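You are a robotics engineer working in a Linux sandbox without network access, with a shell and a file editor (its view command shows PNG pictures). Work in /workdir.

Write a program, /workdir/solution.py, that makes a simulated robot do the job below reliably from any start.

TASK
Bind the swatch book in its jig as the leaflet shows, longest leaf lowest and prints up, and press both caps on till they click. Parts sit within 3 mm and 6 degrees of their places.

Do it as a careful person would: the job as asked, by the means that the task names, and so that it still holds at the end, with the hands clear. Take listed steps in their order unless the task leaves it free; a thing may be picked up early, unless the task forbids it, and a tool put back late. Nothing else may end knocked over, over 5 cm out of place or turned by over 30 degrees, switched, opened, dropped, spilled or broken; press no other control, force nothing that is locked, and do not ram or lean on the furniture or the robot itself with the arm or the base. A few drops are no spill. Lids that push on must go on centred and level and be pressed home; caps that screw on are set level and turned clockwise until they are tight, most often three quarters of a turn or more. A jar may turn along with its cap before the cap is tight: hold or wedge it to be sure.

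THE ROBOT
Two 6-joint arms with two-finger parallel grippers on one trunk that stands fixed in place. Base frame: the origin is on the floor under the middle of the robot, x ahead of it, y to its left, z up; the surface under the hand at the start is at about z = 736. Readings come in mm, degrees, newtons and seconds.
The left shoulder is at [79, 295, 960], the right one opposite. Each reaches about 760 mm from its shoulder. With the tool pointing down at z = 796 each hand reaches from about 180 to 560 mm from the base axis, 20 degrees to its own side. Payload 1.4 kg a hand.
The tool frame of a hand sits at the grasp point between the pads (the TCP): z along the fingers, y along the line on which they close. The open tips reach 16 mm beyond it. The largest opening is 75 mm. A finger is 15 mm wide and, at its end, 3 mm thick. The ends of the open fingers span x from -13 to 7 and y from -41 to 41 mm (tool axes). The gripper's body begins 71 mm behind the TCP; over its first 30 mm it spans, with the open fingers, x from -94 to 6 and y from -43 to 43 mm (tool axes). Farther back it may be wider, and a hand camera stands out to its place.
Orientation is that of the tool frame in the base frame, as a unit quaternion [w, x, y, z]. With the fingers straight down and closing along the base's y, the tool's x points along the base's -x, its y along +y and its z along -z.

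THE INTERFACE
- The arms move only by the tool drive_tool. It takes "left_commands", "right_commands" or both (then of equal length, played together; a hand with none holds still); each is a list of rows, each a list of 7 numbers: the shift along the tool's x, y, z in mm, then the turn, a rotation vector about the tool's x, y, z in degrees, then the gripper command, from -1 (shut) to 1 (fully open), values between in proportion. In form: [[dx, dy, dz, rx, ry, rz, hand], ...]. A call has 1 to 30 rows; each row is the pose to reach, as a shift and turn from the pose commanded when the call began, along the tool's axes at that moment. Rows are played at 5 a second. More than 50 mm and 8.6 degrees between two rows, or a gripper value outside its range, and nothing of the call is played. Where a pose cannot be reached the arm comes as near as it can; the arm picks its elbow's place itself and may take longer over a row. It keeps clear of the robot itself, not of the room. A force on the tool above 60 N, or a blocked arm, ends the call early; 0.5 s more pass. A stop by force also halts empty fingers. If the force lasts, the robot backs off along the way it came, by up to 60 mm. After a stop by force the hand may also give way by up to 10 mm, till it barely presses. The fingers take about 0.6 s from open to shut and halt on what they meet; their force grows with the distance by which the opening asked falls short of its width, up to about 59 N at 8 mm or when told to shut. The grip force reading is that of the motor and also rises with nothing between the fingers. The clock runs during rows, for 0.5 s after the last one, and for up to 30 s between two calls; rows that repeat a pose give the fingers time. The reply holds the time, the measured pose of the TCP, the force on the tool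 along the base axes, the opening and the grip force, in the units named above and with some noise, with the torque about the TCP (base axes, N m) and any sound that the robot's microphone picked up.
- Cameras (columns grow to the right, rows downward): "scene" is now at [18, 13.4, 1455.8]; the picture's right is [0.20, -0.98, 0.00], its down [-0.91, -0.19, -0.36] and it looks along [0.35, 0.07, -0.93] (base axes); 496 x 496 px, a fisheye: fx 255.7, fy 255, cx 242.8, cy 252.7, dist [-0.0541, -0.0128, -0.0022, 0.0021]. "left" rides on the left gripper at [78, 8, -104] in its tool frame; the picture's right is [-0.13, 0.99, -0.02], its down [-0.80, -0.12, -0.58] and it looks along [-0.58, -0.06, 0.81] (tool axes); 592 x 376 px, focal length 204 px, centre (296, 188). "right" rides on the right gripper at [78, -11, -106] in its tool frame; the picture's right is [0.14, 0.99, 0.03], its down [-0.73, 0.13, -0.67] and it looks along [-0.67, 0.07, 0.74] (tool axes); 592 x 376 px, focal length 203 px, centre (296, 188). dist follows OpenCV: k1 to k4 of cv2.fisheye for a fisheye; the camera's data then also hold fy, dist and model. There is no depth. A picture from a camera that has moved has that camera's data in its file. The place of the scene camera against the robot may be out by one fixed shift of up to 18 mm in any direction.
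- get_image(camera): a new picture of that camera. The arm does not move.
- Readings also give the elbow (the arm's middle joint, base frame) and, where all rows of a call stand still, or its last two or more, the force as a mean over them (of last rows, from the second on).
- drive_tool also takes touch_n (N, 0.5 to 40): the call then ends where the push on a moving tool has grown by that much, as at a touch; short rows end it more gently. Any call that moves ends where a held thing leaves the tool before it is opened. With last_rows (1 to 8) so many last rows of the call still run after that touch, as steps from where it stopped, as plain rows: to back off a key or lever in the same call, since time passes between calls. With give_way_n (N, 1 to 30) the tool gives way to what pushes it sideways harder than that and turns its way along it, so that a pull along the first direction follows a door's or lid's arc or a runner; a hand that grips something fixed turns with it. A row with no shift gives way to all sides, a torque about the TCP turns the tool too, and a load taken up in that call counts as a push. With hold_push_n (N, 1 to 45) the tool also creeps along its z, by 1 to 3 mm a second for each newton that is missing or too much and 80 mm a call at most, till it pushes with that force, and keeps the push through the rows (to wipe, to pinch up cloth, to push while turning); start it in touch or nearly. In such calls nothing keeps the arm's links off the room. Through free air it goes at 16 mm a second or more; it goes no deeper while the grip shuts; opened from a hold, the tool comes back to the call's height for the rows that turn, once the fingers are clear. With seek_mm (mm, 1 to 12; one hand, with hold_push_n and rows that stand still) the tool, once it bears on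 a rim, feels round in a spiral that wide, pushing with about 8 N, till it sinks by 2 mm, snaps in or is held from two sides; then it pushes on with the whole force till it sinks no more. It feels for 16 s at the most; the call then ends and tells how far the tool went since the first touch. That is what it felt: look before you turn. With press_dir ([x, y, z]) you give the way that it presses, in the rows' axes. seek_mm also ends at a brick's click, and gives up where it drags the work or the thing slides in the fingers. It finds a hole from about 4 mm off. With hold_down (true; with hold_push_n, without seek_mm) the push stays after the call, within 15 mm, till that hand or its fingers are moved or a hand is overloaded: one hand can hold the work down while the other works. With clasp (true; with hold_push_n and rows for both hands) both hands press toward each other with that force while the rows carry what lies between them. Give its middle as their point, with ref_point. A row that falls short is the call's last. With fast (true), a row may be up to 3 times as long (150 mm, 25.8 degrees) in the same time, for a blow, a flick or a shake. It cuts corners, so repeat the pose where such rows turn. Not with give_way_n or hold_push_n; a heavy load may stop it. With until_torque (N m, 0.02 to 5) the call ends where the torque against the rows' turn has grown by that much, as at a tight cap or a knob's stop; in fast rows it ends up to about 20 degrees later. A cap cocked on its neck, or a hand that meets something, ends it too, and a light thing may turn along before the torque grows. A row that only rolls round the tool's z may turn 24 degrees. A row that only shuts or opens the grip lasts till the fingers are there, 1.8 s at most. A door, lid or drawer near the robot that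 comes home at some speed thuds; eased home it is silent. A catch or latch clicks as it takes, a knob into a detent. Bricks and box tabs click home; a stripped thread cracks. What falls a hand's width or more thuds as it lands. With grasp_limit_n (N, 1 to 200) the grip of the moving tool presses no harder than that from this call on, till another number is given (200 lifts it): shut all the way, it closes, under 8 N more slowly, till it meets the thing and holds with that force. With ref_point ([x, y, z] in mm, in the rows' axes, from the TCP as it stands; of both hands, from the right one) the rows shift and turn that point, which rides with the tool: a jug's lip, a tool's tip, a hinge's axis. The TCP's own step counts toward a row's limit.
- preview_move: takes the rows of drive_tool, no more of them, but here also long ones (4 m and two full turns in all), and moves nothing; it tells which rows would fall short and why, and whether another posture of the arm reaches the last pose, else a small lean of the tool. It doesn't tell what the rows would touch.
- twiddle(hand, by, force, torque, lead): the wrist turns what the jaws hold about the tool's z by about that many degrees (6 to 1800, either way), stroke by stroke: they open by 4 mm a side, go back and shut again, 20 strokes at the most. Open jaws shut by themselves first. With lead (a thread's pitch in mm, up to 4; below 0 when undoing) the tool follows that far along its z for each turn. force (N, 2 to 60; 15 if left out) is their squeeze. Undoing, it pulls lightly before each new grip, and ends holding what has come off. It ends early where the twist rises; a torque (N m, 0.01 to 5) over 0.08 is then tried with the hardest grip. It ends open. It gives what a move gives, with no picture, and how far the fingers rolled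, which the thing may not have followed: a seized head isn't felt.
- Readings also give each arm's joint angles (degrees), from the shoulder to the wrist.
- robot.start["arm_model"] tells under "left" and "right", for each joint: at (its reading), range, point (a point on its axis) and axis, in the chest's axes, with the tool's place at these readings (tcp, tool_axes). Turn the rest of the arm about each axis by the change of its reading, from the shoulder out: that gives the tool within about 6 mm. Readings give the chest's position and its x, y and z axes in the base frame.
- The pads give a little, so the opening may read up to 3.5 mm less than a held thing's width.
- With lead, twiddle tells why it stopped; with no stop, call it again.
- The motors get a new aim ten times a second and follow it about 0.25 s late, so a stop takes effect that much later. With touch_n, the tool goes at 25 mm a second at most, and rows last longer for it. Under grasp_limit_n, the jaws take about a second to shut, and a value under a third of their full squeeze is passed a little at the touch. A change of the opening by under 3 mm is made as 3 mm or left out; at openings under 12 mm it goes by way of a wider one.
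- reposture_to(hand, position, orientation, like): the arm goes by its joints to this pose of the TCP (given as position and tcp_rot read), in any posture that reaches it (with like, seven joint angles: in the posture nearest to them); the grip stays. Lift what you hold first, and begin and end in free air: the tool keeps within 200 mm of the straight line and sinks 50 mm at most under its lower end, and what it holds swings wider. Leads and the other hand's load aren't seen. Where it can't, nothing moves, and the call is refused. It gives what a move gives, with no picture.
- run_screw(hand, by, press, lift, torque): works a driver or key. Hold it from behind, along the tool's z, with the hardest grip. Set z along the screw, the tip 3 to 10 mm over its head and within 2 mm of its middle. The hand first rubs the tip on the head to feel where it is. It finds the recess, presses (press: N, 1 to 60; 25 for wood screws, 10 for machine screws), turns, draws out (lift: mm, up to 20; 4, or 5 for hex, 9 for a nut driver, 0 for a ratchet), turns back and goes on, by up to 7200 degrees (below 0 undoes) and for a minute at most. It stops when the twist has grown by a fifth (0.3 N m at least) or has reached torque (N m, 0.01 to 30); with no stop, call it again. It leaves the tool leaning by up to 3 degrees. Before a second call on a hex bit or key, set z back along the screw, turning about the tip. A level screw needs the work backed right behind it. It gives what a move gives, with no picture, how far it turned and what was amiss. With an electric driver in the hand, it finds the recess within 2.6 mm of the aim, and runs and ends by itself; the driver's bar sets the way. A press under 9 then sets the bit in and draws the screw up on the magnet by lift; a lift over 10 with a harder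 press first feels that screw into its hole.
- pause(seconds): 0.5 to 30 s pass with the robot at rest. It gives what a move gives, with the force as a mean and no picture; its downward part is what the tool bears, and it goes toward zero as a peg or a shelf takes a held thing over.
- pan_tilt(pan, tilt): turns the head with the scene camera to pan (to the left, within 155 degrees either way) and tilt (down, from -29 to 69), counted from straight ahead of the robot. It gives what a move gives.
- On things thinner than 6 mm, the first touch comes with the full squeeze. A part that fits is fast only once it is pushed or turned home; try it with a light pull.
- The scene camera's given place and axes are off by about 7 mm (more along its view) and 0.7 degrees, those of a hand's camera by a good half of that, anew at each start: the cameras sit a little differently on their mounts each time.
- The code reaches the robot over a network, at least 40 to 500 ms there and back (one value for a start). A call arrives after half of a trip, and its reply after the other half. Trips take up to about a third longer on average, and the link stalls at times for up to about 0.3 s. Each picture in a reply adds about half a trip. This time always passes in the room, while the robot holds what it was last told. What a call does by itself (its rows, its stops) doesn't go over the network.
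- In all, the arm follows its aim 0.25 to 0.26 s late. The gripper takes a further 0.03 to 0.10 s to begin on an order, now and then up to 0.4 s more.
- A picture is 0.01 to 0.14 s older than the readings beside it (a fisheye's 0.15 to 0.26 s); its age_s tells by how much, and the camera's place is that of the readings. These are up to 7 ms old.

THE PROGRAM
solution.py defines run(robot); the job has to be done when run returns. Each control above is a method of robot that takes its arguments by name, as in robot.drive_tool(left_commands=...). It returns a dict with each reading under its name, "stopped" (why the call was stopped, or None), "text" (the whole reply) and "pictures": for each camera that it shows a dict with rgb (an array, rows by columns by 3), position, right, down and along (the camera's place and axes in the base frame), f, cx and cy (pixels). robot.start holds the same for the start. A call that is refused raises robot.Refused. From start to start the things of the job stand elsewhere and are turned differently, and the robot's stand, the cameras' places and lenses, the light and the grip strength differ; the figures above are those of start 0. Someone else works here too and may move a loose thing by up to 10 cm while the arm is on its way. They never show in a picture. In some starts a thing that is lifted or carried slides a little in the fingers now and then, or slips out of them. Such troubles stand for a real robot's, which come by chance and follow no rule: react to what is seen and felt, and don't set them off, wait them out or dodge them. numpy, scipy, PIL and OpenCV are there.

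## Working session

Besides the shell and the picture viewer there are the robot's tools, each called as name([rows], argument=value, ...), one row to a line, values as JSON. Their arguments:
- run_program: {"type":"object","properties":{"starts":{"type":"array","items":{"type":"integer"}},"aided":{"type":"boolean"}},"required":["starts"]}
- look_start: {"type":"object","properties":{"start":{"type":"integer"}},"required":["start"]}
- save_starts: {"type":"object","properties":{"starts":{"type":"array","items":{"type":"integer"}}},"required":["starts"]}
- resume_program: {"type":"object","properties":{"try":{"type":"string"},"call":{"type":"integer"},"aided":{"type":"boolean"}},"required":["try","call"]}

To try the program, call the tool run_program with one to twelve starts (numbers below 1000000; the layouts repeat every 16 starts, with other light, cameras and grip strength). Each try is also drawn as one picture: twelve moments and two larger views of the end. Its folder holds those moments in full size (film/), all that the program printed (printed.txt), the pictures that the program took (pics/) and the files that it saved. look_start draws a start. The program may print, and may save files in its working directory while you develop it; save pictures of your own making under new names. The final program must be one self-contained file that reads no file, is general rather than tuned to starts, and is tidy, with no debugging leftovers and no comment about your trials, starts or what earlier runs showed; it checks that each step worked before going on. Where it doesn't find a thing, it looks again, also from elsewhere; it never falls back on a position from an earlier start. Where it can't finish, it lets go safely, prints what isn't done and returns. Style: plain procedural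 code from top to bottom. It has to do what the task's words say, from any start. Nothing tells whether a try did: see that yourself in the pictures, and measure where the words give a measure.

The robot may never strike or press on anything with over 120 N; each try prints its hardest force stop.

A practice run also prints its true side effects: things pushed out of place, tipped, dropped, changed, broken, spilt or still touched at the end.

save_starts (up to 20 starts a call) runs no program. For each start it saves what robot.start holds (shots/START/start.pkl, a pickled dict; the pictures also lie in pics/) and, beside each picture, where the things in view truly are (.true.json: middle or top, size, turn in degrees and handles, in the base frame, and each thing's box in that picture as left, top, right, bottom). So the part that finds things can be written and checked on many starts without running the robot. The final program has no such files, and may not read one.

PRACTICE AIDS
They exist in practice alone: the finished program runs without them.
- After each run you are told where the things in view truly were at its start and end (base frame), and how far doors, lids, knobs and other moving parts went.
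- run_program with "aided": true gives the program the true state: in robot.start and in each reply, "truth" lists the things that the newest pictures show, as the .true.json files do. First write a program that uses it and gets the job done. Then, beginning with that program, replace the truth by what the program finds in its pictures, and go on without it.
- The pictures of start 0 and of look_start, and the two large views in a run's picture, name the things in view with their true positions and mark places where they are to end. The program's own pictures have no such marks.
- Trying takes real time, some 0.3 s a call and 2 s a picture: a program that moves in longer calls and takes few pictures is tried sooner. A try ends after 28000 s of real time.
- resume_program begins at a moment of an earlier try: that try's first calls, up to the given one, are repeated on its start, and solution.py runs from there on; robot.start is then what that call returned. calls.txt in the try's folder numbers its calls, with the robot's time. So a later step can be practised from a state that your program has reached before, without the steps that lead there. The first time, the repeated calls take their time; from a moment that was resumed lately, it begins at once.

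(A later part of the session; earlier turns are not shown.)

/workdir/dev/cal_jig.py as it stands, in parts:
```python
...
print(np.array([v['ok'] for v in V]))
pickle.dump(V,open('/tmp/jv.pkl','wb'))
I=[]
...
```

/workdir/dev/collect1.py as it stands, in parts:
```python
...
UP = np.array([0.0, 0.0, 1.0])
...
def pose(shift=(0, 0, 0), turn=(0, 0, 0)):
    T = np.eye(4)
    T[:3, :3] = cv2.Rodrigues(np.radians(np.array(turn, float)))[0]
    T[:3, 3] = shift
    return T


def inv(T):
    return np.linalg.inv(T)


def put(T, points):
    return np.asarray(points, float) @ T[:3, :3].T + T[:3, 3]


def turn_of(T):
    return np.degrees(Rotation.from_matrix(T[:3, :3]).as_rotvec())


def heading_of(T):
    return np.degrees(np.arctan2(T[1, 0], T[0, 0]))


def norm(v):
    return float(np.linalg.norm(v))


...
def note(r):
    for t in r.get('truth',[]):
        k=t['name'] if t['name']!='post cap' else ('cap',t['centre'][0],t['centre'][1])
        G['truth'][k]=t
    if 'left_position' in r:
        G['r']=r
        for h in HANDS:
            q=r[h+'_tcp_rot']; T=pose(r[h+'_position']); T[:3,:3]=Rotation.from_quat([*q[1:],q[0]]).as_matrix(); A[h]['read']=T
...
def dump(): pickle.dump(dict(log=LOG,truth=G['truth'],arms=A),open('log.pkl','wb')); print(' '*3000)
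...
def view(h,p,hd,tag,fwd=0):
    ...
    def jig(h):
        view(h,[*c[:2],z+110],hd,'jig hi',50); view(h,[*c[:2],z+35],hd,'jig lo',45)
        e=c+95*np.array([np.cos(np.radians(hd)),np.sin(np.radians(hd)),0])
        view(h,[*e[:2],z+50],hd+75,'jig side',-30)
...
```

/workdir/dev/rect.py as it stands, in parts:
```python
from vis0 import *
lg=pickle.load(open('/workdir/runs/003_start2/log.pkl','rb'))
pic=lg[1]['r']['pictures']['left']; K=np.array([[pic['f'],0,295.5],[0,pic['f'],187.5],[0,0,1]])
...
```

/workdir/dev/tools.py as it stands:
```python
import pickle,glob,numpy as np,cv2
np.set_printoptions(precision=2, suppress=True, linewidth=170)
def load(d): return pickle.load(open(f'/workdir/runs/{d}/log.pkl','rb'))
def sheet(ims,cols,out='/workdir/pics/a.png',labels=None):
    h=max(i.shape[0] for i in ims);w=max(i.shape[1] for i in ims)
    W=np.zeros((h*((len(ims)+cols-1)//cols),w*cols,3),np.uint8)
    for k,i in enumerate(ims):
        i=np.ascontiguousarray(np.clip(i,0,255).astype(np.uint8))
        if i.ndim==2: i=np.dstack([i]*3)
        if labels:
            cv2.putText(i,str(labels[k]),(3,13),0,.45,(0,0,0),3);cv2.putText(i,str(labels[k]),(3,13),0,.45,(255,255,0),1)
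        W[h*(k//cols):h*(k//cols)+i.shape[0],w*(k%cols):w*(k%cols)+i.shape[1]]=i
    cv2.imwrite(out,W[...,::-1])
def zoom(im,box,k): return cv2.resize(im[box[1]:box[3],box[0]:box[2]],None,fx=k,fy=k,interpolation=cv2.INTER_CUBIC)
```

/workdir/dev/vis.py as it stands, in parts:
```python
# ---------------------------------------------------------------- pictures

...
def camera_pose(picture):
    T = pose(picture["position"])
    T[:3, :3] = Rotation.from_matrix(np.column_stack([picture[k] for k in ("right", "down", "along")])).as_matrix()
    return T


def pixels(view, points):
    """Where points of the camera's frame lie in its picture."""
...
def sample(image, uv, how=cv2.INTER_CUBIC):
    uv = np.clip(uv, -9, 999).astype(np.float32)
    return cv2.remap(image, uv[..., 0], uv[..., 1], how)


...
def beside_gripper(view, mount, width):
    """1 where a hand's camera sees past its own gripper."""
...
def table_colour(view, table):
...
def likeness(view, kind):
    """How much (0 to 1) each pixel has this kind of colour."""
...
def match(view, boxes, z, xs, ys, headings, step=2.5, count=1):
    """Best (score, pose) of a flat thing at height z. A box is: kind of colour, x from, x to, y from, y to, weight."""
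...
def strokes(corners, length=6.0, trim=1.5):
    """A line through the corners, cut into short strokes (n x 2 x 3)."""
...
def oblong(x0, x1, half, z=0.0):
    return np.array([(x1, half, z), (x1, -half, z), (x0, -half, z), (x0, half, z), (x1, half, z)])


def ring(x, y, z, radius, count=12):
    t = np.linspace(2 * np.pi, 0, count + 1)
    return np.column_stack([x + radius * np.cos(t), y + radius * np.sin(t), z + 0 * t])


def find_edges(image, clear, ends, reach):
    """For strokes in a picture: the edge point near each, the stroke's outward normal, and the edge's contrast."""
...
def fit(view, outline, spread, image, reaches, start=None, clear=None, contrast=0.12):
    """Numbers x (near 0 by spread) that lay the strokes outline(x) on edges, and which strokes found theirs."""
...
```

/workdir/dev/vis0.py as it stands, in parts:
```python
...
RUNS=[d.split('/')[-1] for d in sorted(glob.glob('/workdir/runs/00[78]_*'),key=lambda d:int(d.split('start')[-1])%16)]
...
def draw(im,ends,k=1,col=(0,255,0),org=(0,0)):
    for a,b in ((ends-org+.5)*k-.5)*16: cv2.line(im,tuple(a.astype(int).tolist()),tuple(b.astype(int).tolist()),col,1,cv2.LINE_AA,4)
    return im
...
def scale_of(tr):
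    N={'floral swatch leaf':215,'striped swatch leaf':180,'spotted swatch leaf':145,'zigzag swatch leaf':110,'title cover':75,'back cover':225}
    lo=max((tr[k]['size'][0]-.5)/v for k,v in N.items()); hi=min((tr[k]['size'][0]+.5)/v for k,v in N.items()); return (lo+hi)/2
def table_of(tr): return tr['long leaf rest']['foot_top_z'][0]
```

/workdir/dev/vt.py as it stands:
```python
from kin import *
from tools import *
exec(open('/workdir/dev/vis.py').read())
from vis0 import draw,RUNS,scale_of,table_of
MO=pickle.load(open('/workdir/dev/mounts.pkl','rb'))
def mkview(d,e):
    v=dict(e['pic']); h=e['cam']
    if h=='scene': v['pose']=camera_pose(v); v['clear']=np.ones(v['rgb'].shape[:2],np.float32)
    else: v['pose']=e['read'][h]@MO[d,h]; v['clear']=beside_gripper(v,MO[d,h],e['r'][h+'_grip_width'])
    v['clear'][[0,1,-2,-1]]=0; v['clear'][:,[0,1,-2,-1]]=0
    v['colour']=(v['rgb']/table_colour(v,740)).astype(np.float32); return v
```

View /workdir/pics/a.png

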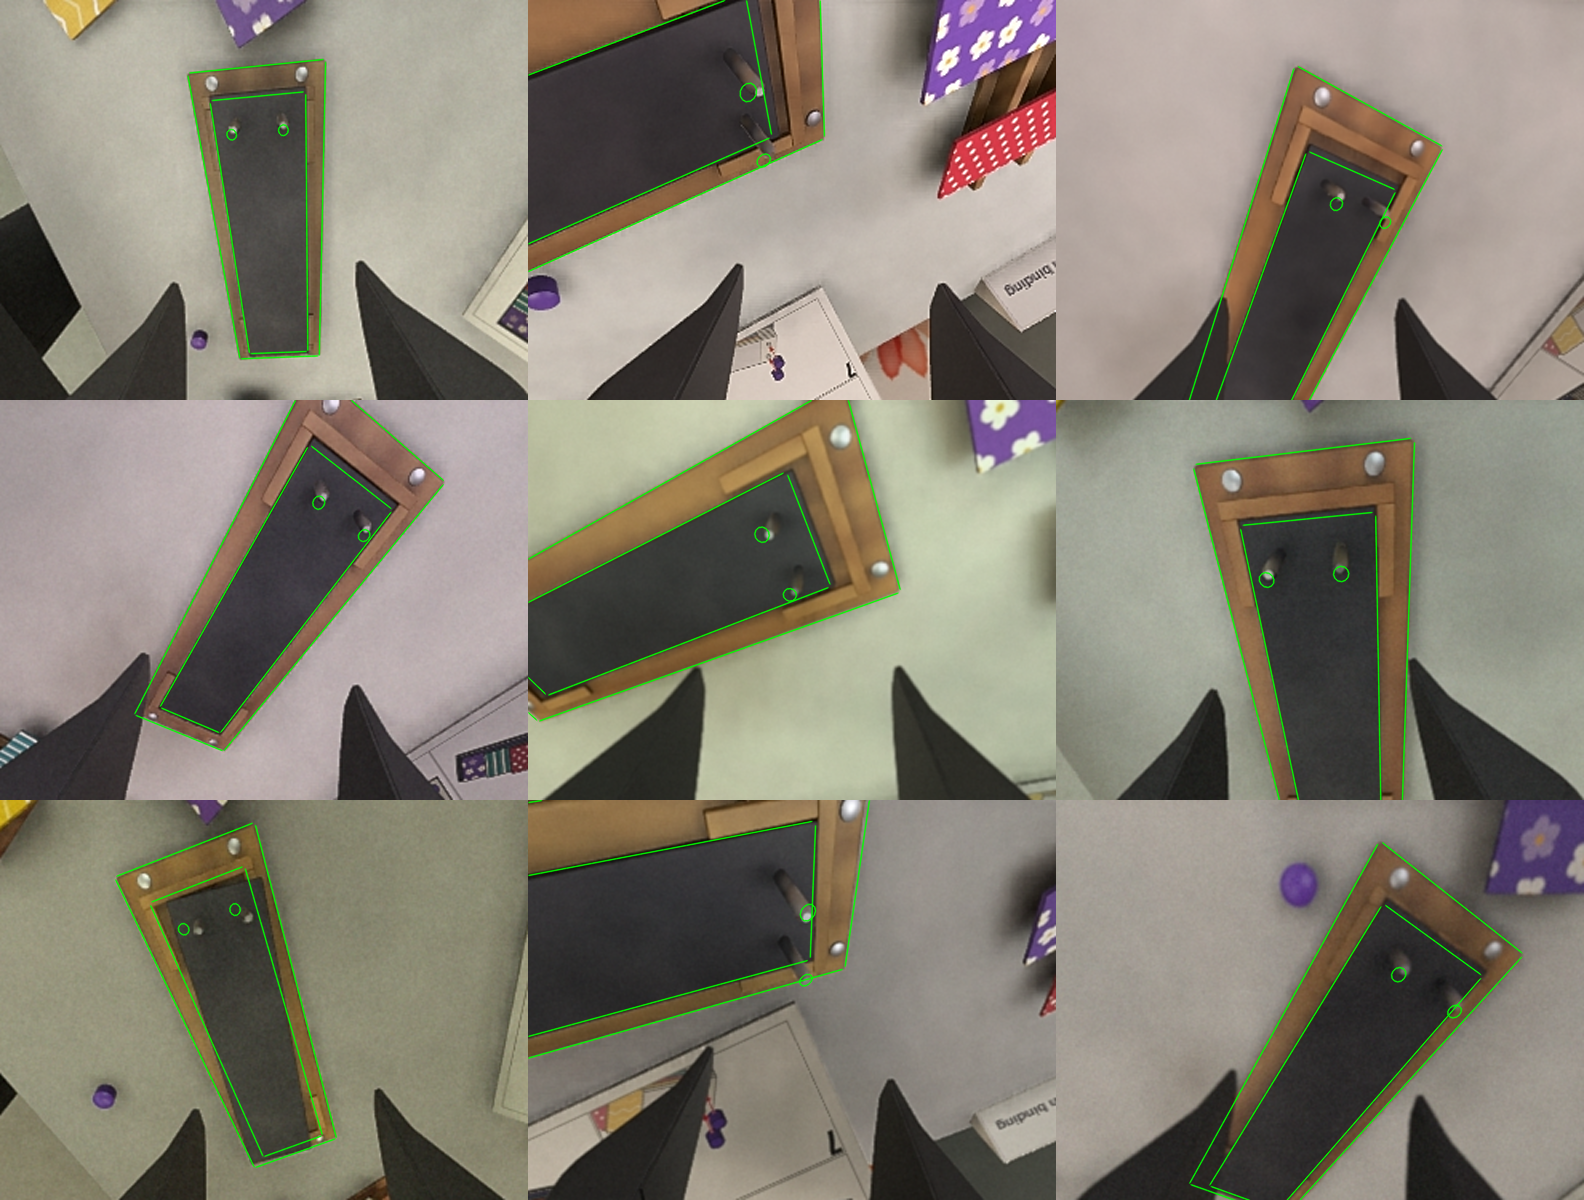

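```bash
cd /workdir/dev; cat >> vis.py <<'E'


def find_spot(view, point, radius, reach):
    """Pixel and contrast of the bright round spot nearest to a point of the camera's frame (radius, reach in mm)."""
    size = view["f"] / point[2]
    grey = view["colour"].min(2)
    spots = cv2.GaussianBlur(grey, (0, 0), 0.45 * radius * size) - cv2.GaussianBlur(grey, (0, 0), 0.8 * radius * size)
    offsets = np.dstack(np.meshgrid(*[np.linspace(-reach, reach, 101) * size] * 2))
    uv = pixels(view, point) + offsets
    value = sample(spots, uv) * sample(view["clear"], uv, cv2.INTER_NEAREST)
    i = np.unravel_index((value * (np.linalg.norm(offsets, axis=2) < reach * size)).argmax(), value.shape)
    return uv[i], value[i]


def rim(T, edges, depth):
    """The top edges of a slab at T in the camera's frame; where a side face shows, its lower edge instead."""
    along = edges[:, 1] - edges[:, 0]
    to_camera = inv(T)[:3, 3] - edges[:, 0]
    shows = along[:, 0] * to_camera[:, 1] > along[:, 1] * to_camera[:, 0]
    return edges - shows[:, None, None] * depth * UP
E
cat > cal_jig2.py <<'E'
from vt import *
V=pickle.load(open('/tmp/jv.pkl','rb'))
B0=strokes(oblong(-137.5,137.5,46),8,3); C0=strokes(oblong(-112.5,112.5,30),8,3)
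def model(w,G,r,x):
    T=w['T']@pose(x[:3],x[3:]); s=w['s']+r[3]/100
    C=T@pose((r[0],r[1],(G[7] if w['s']>1.015 else 0)+G[6]*s),(0,0,r[2]))
    return np.concatenate([put(T,w['B']*[G[0]/137.5,G[1]/46,1]),put(C,w['C']*s*[1,G[2]/30,1])]),put(C,np.array([[G[3],G[4],G[5]],[G[3],-G[4],G[5]]])*s),T,C
G=np.array([137.5,46,30,98,15,30,4,4]); R={d:np.zeros(4) for d in RUNS}
for w in V:
    w['x']=np.zeros(6); w['B']=rim(w['T'],B0,6); c=rim(w['T'],C0,4); w['C']=c[c[:,0,2]==0]
    if w['ok']<.6:
        v=w['v']; x,ok=fit(v,lambda x:put(w['T']@pose(x[:3],x[3:]),w['B']),np.array([20,20,20,5,5,5.]),cv2.GaussianBlur(likeness(v,'wood'),(0,0),1),(14,8,4,2)); w['T']=w['T']@pose(x[:3],x[3:])
        if w['e']['tag']=='jig hi' and w['e']['cam']=='left':
            x,ok=fit(v,lambda x:model(w,G,np.r_[x,0],np.zeros(6))[0][len(w['B']):],np.array([9,9,9.]),cv2.GaussianBlur(likeness(v,'dark'),(0,0),1),(14,8,4,2)); R[w['d']][:3]=x
def res(w,G,r,x):
    E,P,_,_=model(w,G,r,x); p,n,g=w['m']
    return np.r_[((pixels(w['v'],E).mean(1)-p)*n).sum(1)*(g>.1),((pixels(w['v'],P)-w['sp'])*w['sw'][:,None]).ravel()]
for it in range(12):
    N=8+4*16+6*len(V); H=np.eye(N)*1e-4; g=np.zeros(N); al=[]
    for i,w in enumerate(V):
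        r=R[w['d']]; E,P,_,_=model(w,G,r,w['x']); v=w['v']
        w['m']=find_edges(v['colour'],v['clear'],pixels(v,E),4 if it<4 else 2)
        sp=[find_spot(v,p,1.5,5 if it<4 else 2.5) for p in P]; w['sp']=np.array([a for a,b in sp]); w['sc']=np.array([b for a,b in sp]); w['sw']=(w['sc']>.01)*1.
        z=np.r_[G,r,w['x']]; f=lambda z:res(w,z[:8],z[8:12],z[12:]); f0=f(z); J=np.array([(f(z+1e-3*e)-f0)/1e-3 for e in np.eye(18)]).T
        W=1/(1+(f0/(1.5 if it<5 else .4))**2); k=RUNS.index(w['d']); ix=np.r_[0:8,8+4*k+np.arange(4),72+6*i+np.arange(6)]
        H[np.ix_(ix,ix)]+=J.T@(W[:,None]*J); g[ix]+=J.T@(W*f0); al.append(f0); w['f']=f0
    for k,d in enumerate(RUNS): H[8+4*k+3,8+4*k+3]+=10; g[8+4*k+3]+=10*R[d][3]
    dz=-np.linalg.solve(H,g); G=G+dz[:8]
    for k,d in enumerate(RUNS): R[d]+=dz[8+4*k:][:4]
    for i,w in enumerate(V): w['x']+=dz[72+6*i:][:6]
a=np.concatenate([f[:-4] for f in al]); b=np.concatenate([f[-4:] for f in al])
print(G,np.percentile(abs(a[a!=0]),[50,90]),np.percentile(abs(b[b!=0]),[50,90,97]),np.percentile([w['sc'] for w in V],[5,10,50]))
for d in RUNS:
    print(d[9:],R[d],end=' | ')
    for w in V:
        if w['d']==d:
            _,_,T,C=model(w,G,R[d],w['x']); w['Tb']=T; w['Tc']=C; w['true']=w['W']@pose((0,0,w['hc']))@inv(C)@inv(MO[d,w['e']['cam']]); rd=w['e']['read'][w['e']['cam']]
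            if w['e']['cam']=='left': print(np.round(np.r_[(w['true']-rd)[:3,3],turn_of(w['true']@inv(rd))],1).tolist(),end=' ')
    print()
pickle.dump(V,open('/tmp/jv2.pkl','wb'))
E
time python3 cal_jig2.py | tr -d ','
```

```text
[133.38  45.5   29.88  95.87  13.74  28.97   5.06   3.71] [0.1  0.39] [0.32 1.7  3.28] [0.05 0.06 0.15]
0 [-0.71 -0.09  0.04 -0.1 ] | [1.9 8.5 -4.5 1.1 1.6 1.5] [1.9 9.4 -2.9 1.6 1.6 1.5] [0.8 3.4 -2.3 0.6 1.4 1.1] 
1 [-1.08 -0.09 -0.    0.16] | [-2.5 -3.2 -4.7 -2.3 -0.9 0.2] [-0.9 -0.9 -3.4 -2.2 -0.2 0.2] [-0.9 -1.4 -3.0 -2.4 -1.3 -0.0] 
18 [-0.34 -0.09  0.   -0.3 ] | [-1.4 5.6 -4.7 0.2 2.8 1.9] [-0.8 6.9 -3.0 0.5 2.9 2.1] [-0.4 1.1 -1.9 -0.4 2.3 1.7] 
3 [-0.9  -0.16 -0.07  0.2 ] | [-0.4 1.3 -2.8 1.5 0.3 0.3] [0.1 2.6 -1.3 1.5 0.8 0.3] [-1.2 0.4 -1.8 1.3 0.5 0.1] 
4 [-2.51 -0.03 -0.   -0.06] | [1.4 0.9 -3.4 1.1 -0.9 -0.7] [2.4 2.2 -2.7 1.3 -0.6 -0.8] [-1.0 -0.8 -2.9 1.6 -1.0 -1.1] 
5 [-0.09 -0.2  -0.03 -0.1 ] | [1.9 2.4 -4.3 -0.2 0.2 -0.6] [1.9 2.4 -3.1 0.3 0.0 -0.7] [0.8 -0.3 -2.6 -0.1 -0.3 -1.2] 
6 [-0.3  -0.05 -0.03  0.03] | [-0.9 -3.2 -4.0 -0.8 -0.9 -1.1] [-0.1 -1.5 -2.1 -0.7 -1.0 -0.9] [0.2 -2.6 -2.3 -0.5 -1.8 -1.1] 
7 [-2.68 -0.02  0.03  0.23] | [3.5 -2.9 -4.7 1.1 -0.5 -5.1] [4.4 1.3 -4.3 0.6 0.0 -5.0] [0.8 1.7 -4.2 0.6 -0.3 -5.4] 
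8 [-1.66  0.01 -0.16  0.53] | [1.7 3.4 -5.1 0.1 0.4 -1.3] [2.6 4.7 -4.1 0.0 0.6 -1.3] [-0.4 2.4 -2.1 0.2 0.0 -1.7] 
9 [-0.   -0.04 -0.02 -0.29] | [0.1 12.6 -6.3 -0.4 4.7 2.5] [1.1 13.2 -5.4 0.0 5.0 2.5] [0.0 6.0 -2.4 -1.3 4.2 2.0] 
10 [ 0.09 -0.11 -0.02 -0.24] | [-0.2 -4.3 -5.5 -1.1 -0.8 -1.1] [0.5 -3.6 -4.3 -1.0 -1.0 -1.1] [-1.9 -3.7 -3.7 -1.1 -1.6 -1.6] 
11 [-6.71  1.97 -5.53 -0.16] | [2.3 -11.4 3.2 0.3 -5.0 -4.0] [3.0 -12.4 3.0 0.4 -5.1 -4.2] [0.4 -10.0 0.8 1.7 -5.5 -4.3] 
12 [-0.12 -0.11 -0.02 -0.33] | [-1.6 -10.5 -5.2 -2.5 -2.4 0.2] [-3.5 -6.9 -2.9 -2.3 -2.4 0.6] [-0.4 -9.9 -3.0 -1.9 -2.9 -0.2] 
13 [ 0.39  0.07 -0.1   0.42] | [-5.5 -5.4 -0.7 0.5 -2.8 2.8] [-4.7 -5.2 0.4 0.8 -2.9 2.8] [-5.2 -6.2 -0.1 1.2 -3.3 2.9] 
14 [-1.14 -0.01  0.03  0.1 ] | [-7.6 13.3 -10.1 3.2 3.9 -0.2] [-6.7 14.5 -7.0 3.7 4.5 -0.3] [-16.6 5.9 -8.4 2.9 4.8 -0.8] 
15 [9.91 9.6  2.34 0.01] | [3.2 -3.6 -3.3 -0.5 -0.7 -2.3] [0.7 -9.1 -3.6 -0.0 -0.8 -2.4] [0.0 -4.6 -2.2 1.0 -2.0 -2.5] 
real	0m23.695s
user	0m23.259s
sys	0m0.621s
```

```bash
cd /workdir/dev; cat > /tmp/a.py <<'E'
import sys; sys.path.insert(0,'/workdir/dev')
from vt import *
V=pickle.load(open('/tmp/jv2.pkl','rb'))
I=[];L=[]
o=sorted(V,key=lambda w:-abs(w['f'][-4:]).max())
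for w in o[:24:2]:
    v=w['v'];s=w['s']; uv=pixels(v,put(w['Tc'],np.array([[95.87,13.74,28.97],[95.87,-13.74,28.97]])*s)); c=np.round(uv.mean(0)).astype(int); x0=max(c[0]-40,0);y0=max(c[1]-28,0)
    im=zoom(v['rgb'],(x0,y0,x0+80,y0+56),5)
    for p,q in zip(uv,w['sp']):
        cv2.circle(im,tuple(((p-[x0,y0]+.5)*5).astype(int).tolist()),2,(0,255,0),-1);cv2.circle(im,tuple(((q-[x0,y0]+.5)*5).astype(int).tolist()),2,(255,0,0),-1)
    I.append(im);L.append(w['d'][4:]+w['e']['cam']+w['e']['tag'])
sheet(I,4,labels=L)
for d in RUNS: print(d[9:],np.array([w['f'][-4:] for w in V if w['d']==d and w['e']['tag']=='jig lo']).ravel())
E
python3 /tmp/a.py
```

```text
0 [ 0.08 -0.23  0.15 -0.62  0.58 -0.19 -0.69  1.21]
1 [ 0.09  0.18 -0.65 -0.19 -0.15 -0.23 -0.58  0.66]
18 [-0.08 -0.47  0.32 -0.24  0.74 -0.49 -0.08  0.08]
3 [ 0.15  0.15  0.08  0.   -0.07  0.    0.12 -0.12]
4 [ 0.08 -0.08 -0.15  0.08  0.    0.14 -0.45 -0.13]
5 [-0.15 -1.07  0.08 -0.94  0.28 -0.92  0.52 -1.12]
6 [ 0.85  0.   -0.24  0.    0.25 -0.25  0.23  0.  ]
7 [ 0.4   3.3   0.66  3.52  0.    0.41 -0.24  0.  ]
8 [ 0.87  0.29  0.22  0.29 -0.27  0.53  0.    0.57]
9 [ 0.16 -0.88  0.41  0.33  0.89 -0.4   0.84 -0.15]
10 [-0.09  0.17  0.   -0.27  0.63 -0.38  0.24  0.12]
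11 [-0.3  -0.97  0.75 -1.43 -0.   -0.    0.   -0.  ]
12 [-0.08 -0.16  0.   -0.16 -0.32  0.16  0.   -0.08]
13 [-0.31 -2.59  0.37 -2.62  2.04 -3.65  1.51 -2.85]
14 [ 0.07  0.    0.68  0.34 -0.15  0.   -0.85  0.  ]
15 [ 4.16 -3.12 -0.29 -4.8  -4.05 -2.61 -3.88 -1.85]
```

View /workdir/pics/a.png

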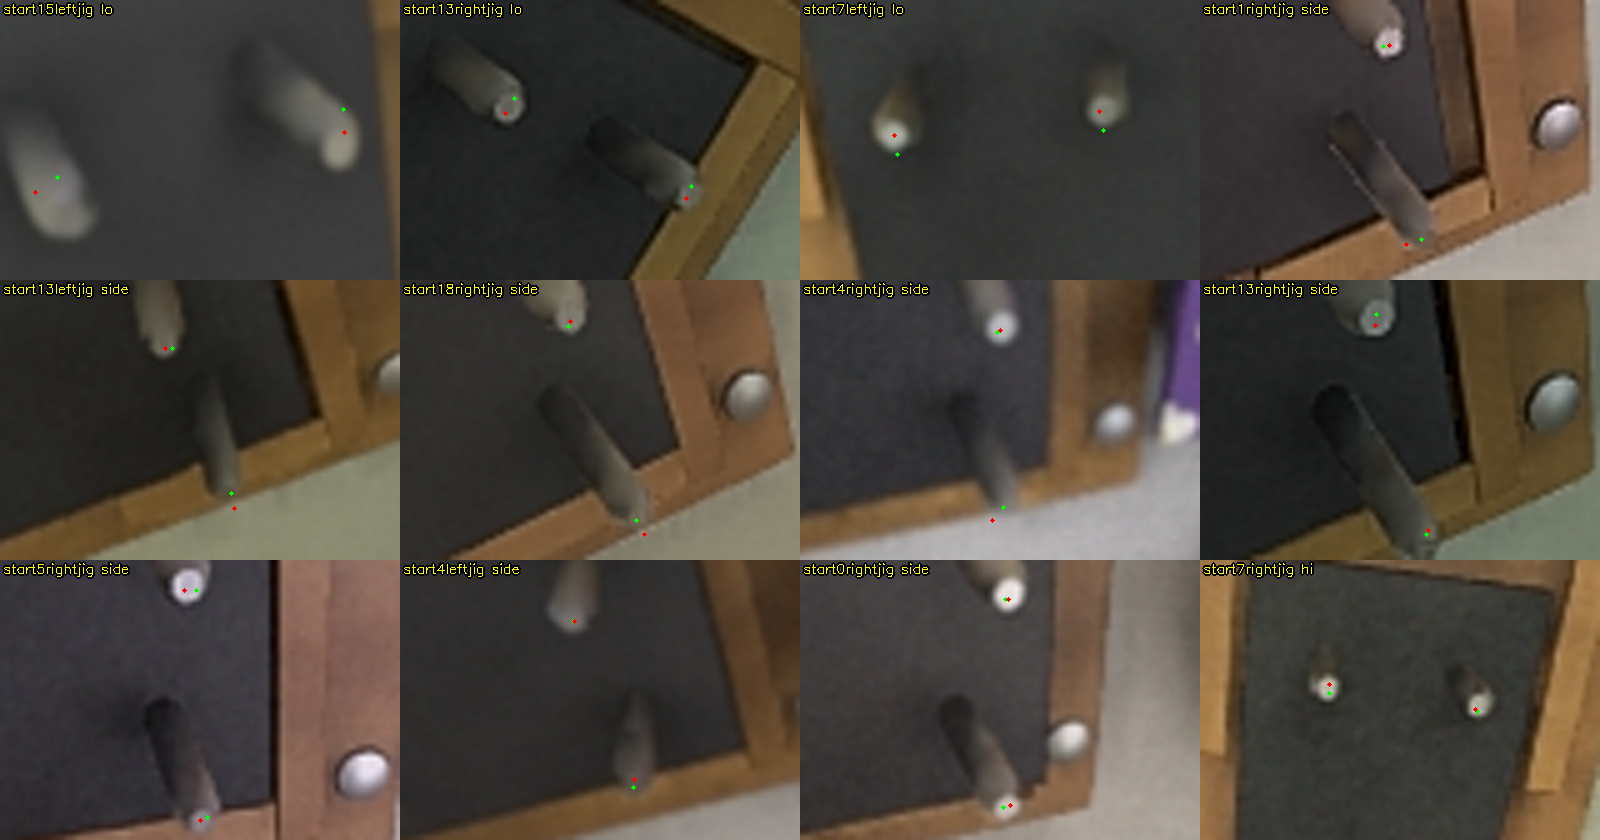

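```bash
cd /workdir/dev
cat > cal_jig3.py <<'E'
from vt import *
V=pickle.load(open('/tmp/jv2.pkl','rb'))
B0=strokes(oblong(-133.4,133.4,45.5),8,3)
# screws
out=[]
for w in V:
    if w['e']['tag']!='jig hi': continue
    v=w['v']
    for sx,sy in((1,1),(1,-1)):
        x,ok=fit(v,lambda x:put(w['Tb'],strokes(ring(sx*(125+x[0]),sy*(30+x[1]),.5,4+x[2]),trim=0)),np.array([3,3,1.]),v['colour'].min(2),(4,2,1.5))
        if np.nansum(ok)>10: out.append(x+[125,30,4])
print('screws',np.median(out,0),np.std(out,0),len(out))
for d in RUNS:
    W=[w for w in V if w['d']==d]; P=[]
    for k in range(2):
        A=np.zeros((3,3));b=np.zeros(3);rs=[]
        for w in W:
            if w['sc'][k]<.1 : continue
            C=inv(w['Tb']); v=w['v']; r=C[:3,:3]@np.r_[(w['sp'][k]-[295.5,187.5])/v['f'],1]; r/=norm(r)
            if r[2]>-.93: continue
            Q=np.eye(3)-np.outer(r,r); A+=Q;b+=Q@C[:3,3]; rs.append((Q,C[:3,3]))
        if len(rs)<3: break
        p=np.linalg.solve(A,b); P.append(np.r_[p,max(norm(Q@(p-c)) for Q,c in rs)])
    else: s=W[0]['s']; print(d[9:],'%.3f'%s,(P[0]+P[1])/2,'gap/s %.2f'%(norm(P[0][:2]-P[1][:2])/s),'h %.1f'%((P[0][2]+P[1][2])/2-34*s))
lg=pickle.load(open('/workdir/runs/005_start2/log.pkl','rb'))
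JIG=[('dark',-105,105,-27,27,1),('dark',-138,138,-46,46,-.7),('wood',-138,138,33,46,.5),('wood',-138,138,-46,-33,.5),('wood',122,138,-46,46,.25),('wood',-138,-122,-46,46,.25)]
T=None;rows=[]
for e in lg:
    v=dict(e['r']['pictures']['left']); v['pose']=camera_pose(v); q=e['prev']['left_tcp_rot']; Tt=pose(e['prev']['left_position']); Tt[:3,:3]=Rotation.from_quat([*q[1:],q[0]]).as_matrix()
    v['clear']=cv2.erode(beside_gripper(v,inv(Tt)@v['pose'],75),np.ones((21,21))); v['clear'][:2]=0; v['colour']=(v['rgb']/table_colour(v,740)).astype(np.float32)
    first=T is None
    if first: T=match(v,JIG,745,(320,420),(70,170),97+np.arange(-12,13,3))[0][1]
    A=inv(v['pose'])@T; E=np.concatenate([B0,strokes(oblong(-113.7,113.7,30.2,5),8,3)[:,::-1]]); out=lambda x:put(A@pose(x[:3],x[3:]),E); sp=np.array([20,20,20,5,5,5.])
    x,ok=fit(v,out,sp,cv2.GaussianBlur(likeness(v,'wood'),(0,0),1),(14,8,4,2) if first else (4,)); x,ok=fit(v,out,sp,v['colour'],(2,1.5),x)
    if first: T=T@pose(x[:3],x[3:]); x*=0
    rows.append((e['tag'],np.r_[put(pose(x[:3],x[3:]),[96,0,34])-[96,0,34],x[3:]]))
for t,r in rows:
    if t[0]!='j' or t.split()[1] in('4','0','-2'): print(t,r)
E
time python3 cal_jig3.py
```

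```text
screws [126.5   29.84   3.98] [0.29 0.22 0.14] 41
0 1.078 [102.61   0.02  42.02   0.34] gap/s 27.26 h 5.4
7 0.934 [87.63 -0.05 30.94  1.28] gap/s 27.43 h -0.8
9 1.004 [95.96  0.08 34.45  0.31] gap/s 27.35 h 0.3
11 1.057 [93.69 -7.54 40.59  0.29] gap/s 26.79 h 4.7
15 1.071 [112.5   13.54  40.93   0.83] gap/s 26.32 h 4.5
a [ 0.  0.  0. -0.  0.  0.]
paused [ 0.05  0.05 -0.16 -0.02  0.01  0.  ]
dither [ 1.24 -0.11  0.55 -0.12  0.2   0.24]
dither [1.51 0.23 0.49 0.01 0.13 0.27]
j0 4 [-0.34  0.59  0.6   0.14 -0.03  0.04]
j0 0 [ 2.03 -0.29  0.4   0.06  0.09  0.38]
j0 -2 [ 0.1  -0.33  0.34 -0.23  0.15  0.46]
j0 0 [ 0.52  0.79  0.37 -0.15  0.15  0.06]
j1 4 [ 0.42 -0.24  1.34 -0.1  -0.1   0.06]
j1 0 [ 0.44  0.29  0.14 -0.02 -0.12  0.04]
j1 -2 [ 0.68  1.07 -0.05 -0.02  0.15  0.03]
j1 0 [ 0.68  1.08  0.53 -0.02  0.09  0.03]
j2 4 [ 0.63 -0.38  0.59 -0.2  -0.14  0.09]
j2 0 [ 0.43  0.48  0.45 -0.14 -0.06  0.04]
j2 -2 [0.46 0.78 0.51 0.09 0.1  0.04]
j2 0 [0.42 0.47 0.61 0.04 0.11 0.05]
j3 4 [ 1.1   1.14  1.18  0.57 -0.26 -0.07]
j3 0 [ 0.29  0.09  0.41 -0.04  0.18  0.02]
j3 -2 [ 0.16 -0.05  0.28 -0.21  0.    0.07]
j3 0 [ 0.78  1.04  0.61 -0.05  0.03  0.06]
j4 4 [ 1.5   1.21  1.49 -0.06 -0.12  0.05]
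j4 0 [0.6  1.38 0.53 0.08 0.18 0.06]
j4 -2 [0.4  1.33 0.23 0.08 0.03 0.04]
j4 0 [ 1.17  0.72  0.6   0.05 -0.18  0.03]
j5 4 [ 1.55  1.4   0.78  0.03 -0.2   0.16]
j5 0 [ 1.44  0.6   0.56  0.17 -0.2  -0.01]
j5 -2 [ 1.2   0.2   0.75 -0.02 -0.14 -0.01]
j5 0 [ 1.32  0.69  0.72  0.04 -0.18  0.14]
real	0m4.899s
user	0m4.751s
sys	0m0.376s
```

```bash
cd /workdir/dev
cat > /tmp/a.py <<'E'
import sys; sys.path.insert(0,'/workdir/dev')
from vt import *
lg=pickle.load(open('/workdir/runs/003_start2/log.pkl','rb'))
I=[]
for idx,c,L,uv in((9,'right',75,[(1235-888,663-564),(1371-888,674-564),(1347-888,818-564),(1249-888,816-564)]),):
    pic=lg[idx]['r']['pictures'][c]; K=np.array([[pic['f'],0,295.5],[0,pic['f'],187.5],[0,0,1]])
    uv=(np.array(uv)+.5)/1.5-.5; P=np.array([(0,27,0),(0,-27,0),(-L,-27,0),(-L,27,0.)])
    _,r,t=cv2.solvePnP(P,uv,K,None); T=pose(t.ravel(),np.degrees(r.ravel()))
    x,y=np.meshgrid(np.arange(-80,10,.1),np.arange(30,-30,-.1))
    im=sample(pic['rgb'],pixels(pic,put(T,np.dstack([x,y,0*x]))));im[::50,::5]=0; im[::5,::50]=0; I.append(im)
sheet(I,1)
E
python3 /tmp/a.py
```

```text
(no output)
```

View /workdir/pics/a.png

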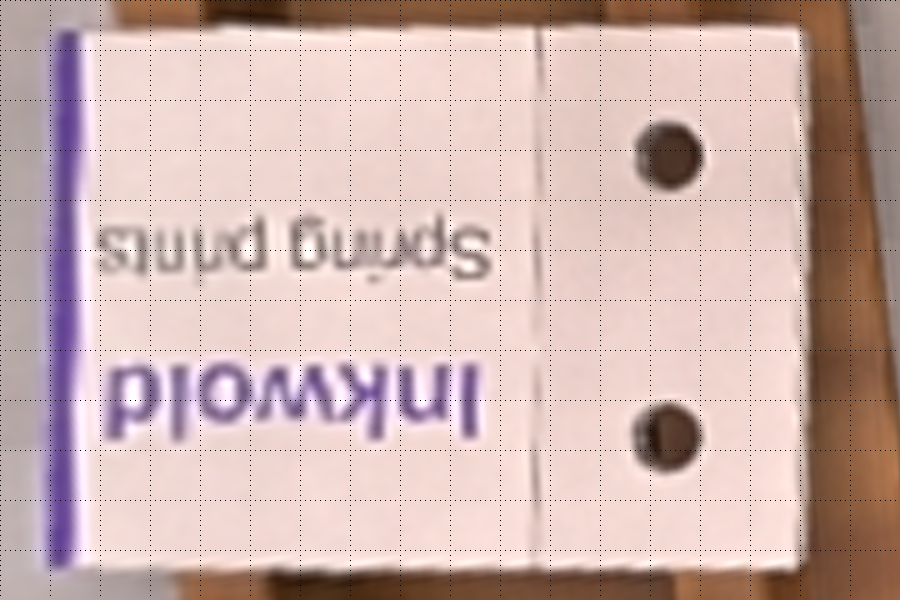

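```bash
cd /workdir/dev; cat > things.py <<'E'
# ---------------------------------------------------------------- what the things look like

# The leaves in binding order: length, colour of the print. A leaf's frame lies on its upper face midway between the
# holes, x toward the head. These are the measures at size 1; the size of the set is measured against the jig.
LEAVES = {"floral leaf": (215, "purple"), "striped leaf": (180, "teal"), "spotted leaf": (145, "red"),
          "zigzag leaf": (110, "yellow"), "title cover": (75, None)}
HEAD, HALF, THICK, HOLE_Y, HOLE_R = 13.0, 27.0, 3.9, 14.0, 3.5


def leaf_boxes(name, size):
    length, colour = LEAVES[name]
    tail = HEAD - length
    holes = [("ink", -3, 3, y - 3, y + 3, 0.12) for y in (-HOLE_Y, HOLE_Y)]
    if colour:
        boxes = [(colour, tail, -HEAD, -HALF, HALF, 1.2), (colour, tail, HEAD, HALF + 1, HALF + 10, -0.4),
                 (colour, tail, HEAD, -HALF - 10, -HALF - 1, -0.4), (colour, tail - 10, tail, -HALF, HALF, -0.2),
                 (colour, -HEAD, HEAD, -HALF, HALF, -0.2), ("pale", -HEAD, HEAD, -HALF, HALF, 0.1)]
    else:
        boxes = [("pale", tail, HEAD, -HALF, HALF, 0.5), ("pale", tail, HEAD, HALF + 1, HALF + 9, -0.15),
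                 ("pale", tail, HEAD, -HALF - 9, -HALF - 1, -0.15), ("purple", tail - 1, tail + 4, -HALF, HALF, 0.5),
                 ("purple", tail + 6, -19, -14, -6, 0.5), ("purple", tail + 6, HEAD, -3, HALF, -1),
                 ("ink", tail + 6, -19, -13, -7, 0.3), ("ink", tail + 6, -19, 2, 7, 0.2),
                 ("ink", tail + 8, -8, 11, 23, -0.4), ("ink", -11, 10, -8, 8, -0.3)]
    return [(kind, *(size * v for v in box), weight) for kind, *box, weight in boxes + holes]


def hole_strokes(size):
    return size * np.concatenate([strokes(ring(0, y, 0, HOLE_R)[::-1], trim=0) for y in (HOLE_Y, -HOLE_Y)])


def leaf_strokes(name, size, T):
    """The edges of a leaf at T in the camera's frame; the rims of the holes come last."""
    length, colour = LEAVES[name]
    line = -HEAD if colour else HEAD - length + 2.7
    return np.concatenate([rim(T, size * strokes(oblong(HEAD - length, HEAD, HALF)), size * THICK),
                           size * strokes([(line, HALF, 0), (line, -HALF, 0)]), hole_strokes(size)])


def fit_pose(view, T, edges, spread, image, reaches, start=None, **options):
    """Refine a thing's pose in the camera's frame. T is what is expected, give or take spread (mm and degrees)."""
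    step = np.eye(4) if start is None else inv(T) @ start
    x, found = fit(view, lambda x: put(T @ pose(x[:3], x[3:]), edges), np.array(spread, float), image, reaches,
                   np.r_[step[:3, 3], turn_of(step)], **options)
    return T @ pose(x[:3], x[3:]), found


def share(found, least=10):
    return np.nansum(found) / max(least, np.isfinite(found).sum())


def fit_leaf(view, name, size, guess, spread, reaches):
    """Pose of a leaf in the camera's frame, and how well (0 to 1) its outline and holes fit."""
    length, colour = LEAVES[name]
    grey = view["colour"].min(2)
    if colour:
        image = cv2.morphologyEx(likeness(view, colour), cv2.MORPH_CLOSE, np.ones((5, 5)))
    else:
        image = cv2.morphologyEx(view["colour"][..., 2], cv2.MORPH_CLOSE, np.ones((5, 5)))
    image = cv2.GaussianBlur(image, (0, 0), 1)
    face = size * strokes(oblong(HEAD - length, -HEAD if colour else HEAD, HALF), 13)
    T = guess
    for reach in reaches:
        edges = np.where(face[:, :1, :1] + face[:, 1:, :1] == -2 * size * HEAD, face, rim(T, face, size * THICK))
        T = fit_pose(view, guess, edges, spread, image, [reach], T, contrast=0.12 if colour else 0.05)[0]
    T = fit_pose(view, T, hole_strokes(size), (2, 1, 0.1, 0.1, 0.1, 0.1), grey, [4], contrast=0.08)[0]
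    T, found = fit_pose(view, guess, leaf_strokes(name, size, T), spread, view["colour"], (3, 2, 1.5), T, contrast=0.08)
    return T, 0.7 * share(found[:-24], 20) + 0.3 * share(found[-24:], 24)


def spot_leaf(view, name, size, near, radius):
    """Pose (base frame) and fit of a leaf that lies within radius of a place, as a hand's camera sees it."""
    x, y, z = near
    score, T = match(view, leaf_boxes(name, size), z, (x - radius, x + radius), (y - radius, y + radius),
                     range(0, 360, 5), 2.0)[0]
    if score < 0.45:
        return T, 0
    length, colour = LEAVES[name]
    about = pose((-size * (length if colour else length - 2 * HEAD), 0, 0), (0, 0, 180))
    fits = [fit_leaf(view, name, size, inv(view["pose"]) @ guess, (20, 20, 15, 15, 15, 8), (12, 8, 4, 3))
            for guess in (T, T @ about)]
    T, quality = max(fits, key=lambda f: f[1])
    return view["pose"] @ T, quality
E
sed -i "s#^from vis0 import#exec(open('/workdir/dev/things.py').read())\nfrom vis0 import#" vt.py
cat > t_leaf.py <<'E'
from vt import *
from multiprocessing import Pool
cv2.setNumThreads(1)
def one(d):
    D=load(d); tr=D['truth']; s=scale_of(tr); tb=table_of(tr); R=[]
    for e in D['log']:
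        if e['tag'][:-3] not in tr: continue
        t=tr[e['tag'][:-3]]; name=t['name'].replace(' swatch',''); v=mkview(d,e)
        T,q=spot_leaf(v,name,s,(*t['centre'][:2],tb+22),110)
        c=put(T,[s*(13-LEAVES[name][0]/2),0,-2])
        R.append(dict(d=d,e=e,v=v,T=T,q=q,s=s,name=name,err=np.r_[c-t['centre'],(heading_of(T)-t['yaw'])%360-180,np.degrees(np.arccos(T[2,2])),t['tilt']]))
    return R
with Pool(2) as p: R=sum(p.map(one,RUNS),[])
pickle.dump(R,open('/tmp/lv.pkl','wb'))
for n in LEAVES: print(n,np.percentile([r['q'] for r in R if r['name']==n],[0,10,50,100]))
for a,b in zip(R[::2],R[1::2]):
    D=inv(a['T'])@b['T']
    if min(a['q'],b['q'])<.6 or norm(turn_of(D))>2.5 or norm(D[:3,3])>5: print(a['d'][9:],a['name'],np.round([a['q'],b['q']],2),b['err'],D[:3,3],turn_of(D))
I=[];L=[]
for r in sorted(R,key=lambda r:r['q'])[:12]:
    v=r['v']; A=inv(v['pose'])@r['T']
    I.append(draw(zoom(v['rgb'],(190,0,410,200),2),pixels(v,put(A,leaf_strokes(r['name'],r['s'],A))),2,org=(190,0)));L.append(r['d'][4:]+' %.2f'%r['q'])
sheet(I,4,labels=L)
E
time OMP_NUM_THREADS=1 python3 t_leaf.py
```

```text
floral leaf [0.54 0.76 0.86 0.97]
striped leaf [0.6  0.78 0.93 0.99]
spotted leaf [0.37 0.8  0.91 0.98]
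zigzag leaf [0.8  0.87 0.95 1.  ]
title cover [0.67 0.72 0.87 1.  ]
0 striped leaf [0.93 0.77] [ 0.91  8.05 -3.25  0.42  1.2   0.  ] [ 0.22 -2.07 -0.71] [-0.96 -2.39  0.4 ]
1 floral leaf [0.88 0.56] [-4.76 -2.02 -3.09 -1.85  7.15  0.  ] [-4.05 -1.82 -1.28] [ 5.03  0.19 -1.78]
18 spotted leaf [0.83 0.37] [ 6.02 -7.79  1.52 -1.82  2.85 12.  ] [-16.61   1.51   7.08] [-3.55 -4.13  0.2 ]
5 striped leaf [0.66 0.6 ] [  4.72  20.64  -0.74 178.84   6.22   0.  ] [-152.93   -3.5    -7.4 ] [   4.68  -11.85 -179.44]
8 title cover [0.82 0.99] [-3.2   2.64 -4.86 -1.32  4.54  0.  ] [ 1.74 -7.51 -2.58] [ 2.62  1.4  -0.39]
9 floral leaf [0.9  0.86] [ 3.64  1.01  0.01 -1.71  2.87  0.  ] [-2.88  5.18 -1.61] [ 0.44  0.47 -0.12]
9 spotted leaf [0.97 0.93] [ 5.46  0.92  1.17 -1.62  4.43  0.  ] [-3.46  4.21 -0.53] [-0.34  0.11 -0.37]
10 title cover [0.77 0.84] [-3.35  4.76 -2.36 -1.41  2.84  0.  ] [ 0.26 -0.32 -2.49] [-1.79  2.16 -0.18]
11 title cover [0.92 0.9 ] [7.4  0.45 3.64 0.74 4.65 0.  ] [ 0.05 -0.8   2.15] [ 0.72 -3.13  0.17]
14 floral leaf [0.82 0.79] [ 7.01 -4.91 -0.21  0.17  2.41  0.  ] [-0.49  3.82 -3.35] [ 0.26  0.96 -0.2 ]
14 spotted leaf [0.82 0.81] [15.99 -0.45  1.52  0.31  3.54  0.  ] [-1.93  4.52 -1.38] [ 0.76  0.7  -0.43]
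14 title cover [0.67 0.88] [ 0.85 -3.   -0.63 -2.75  1.56  0.  ] [-0.34 -1.54 -0.81] [ 1.93  2.35 -0.  ]
15 floral leaf [0.57 0.54] [  11.34  -38.17   -5.97 -179.47    6.6     0.  ] [-246.3     1.42  -12.  ] [ -7.73  18.34 178.05]
real	0m57.595s
user	1m50.425s
sys	0m2.314s
```

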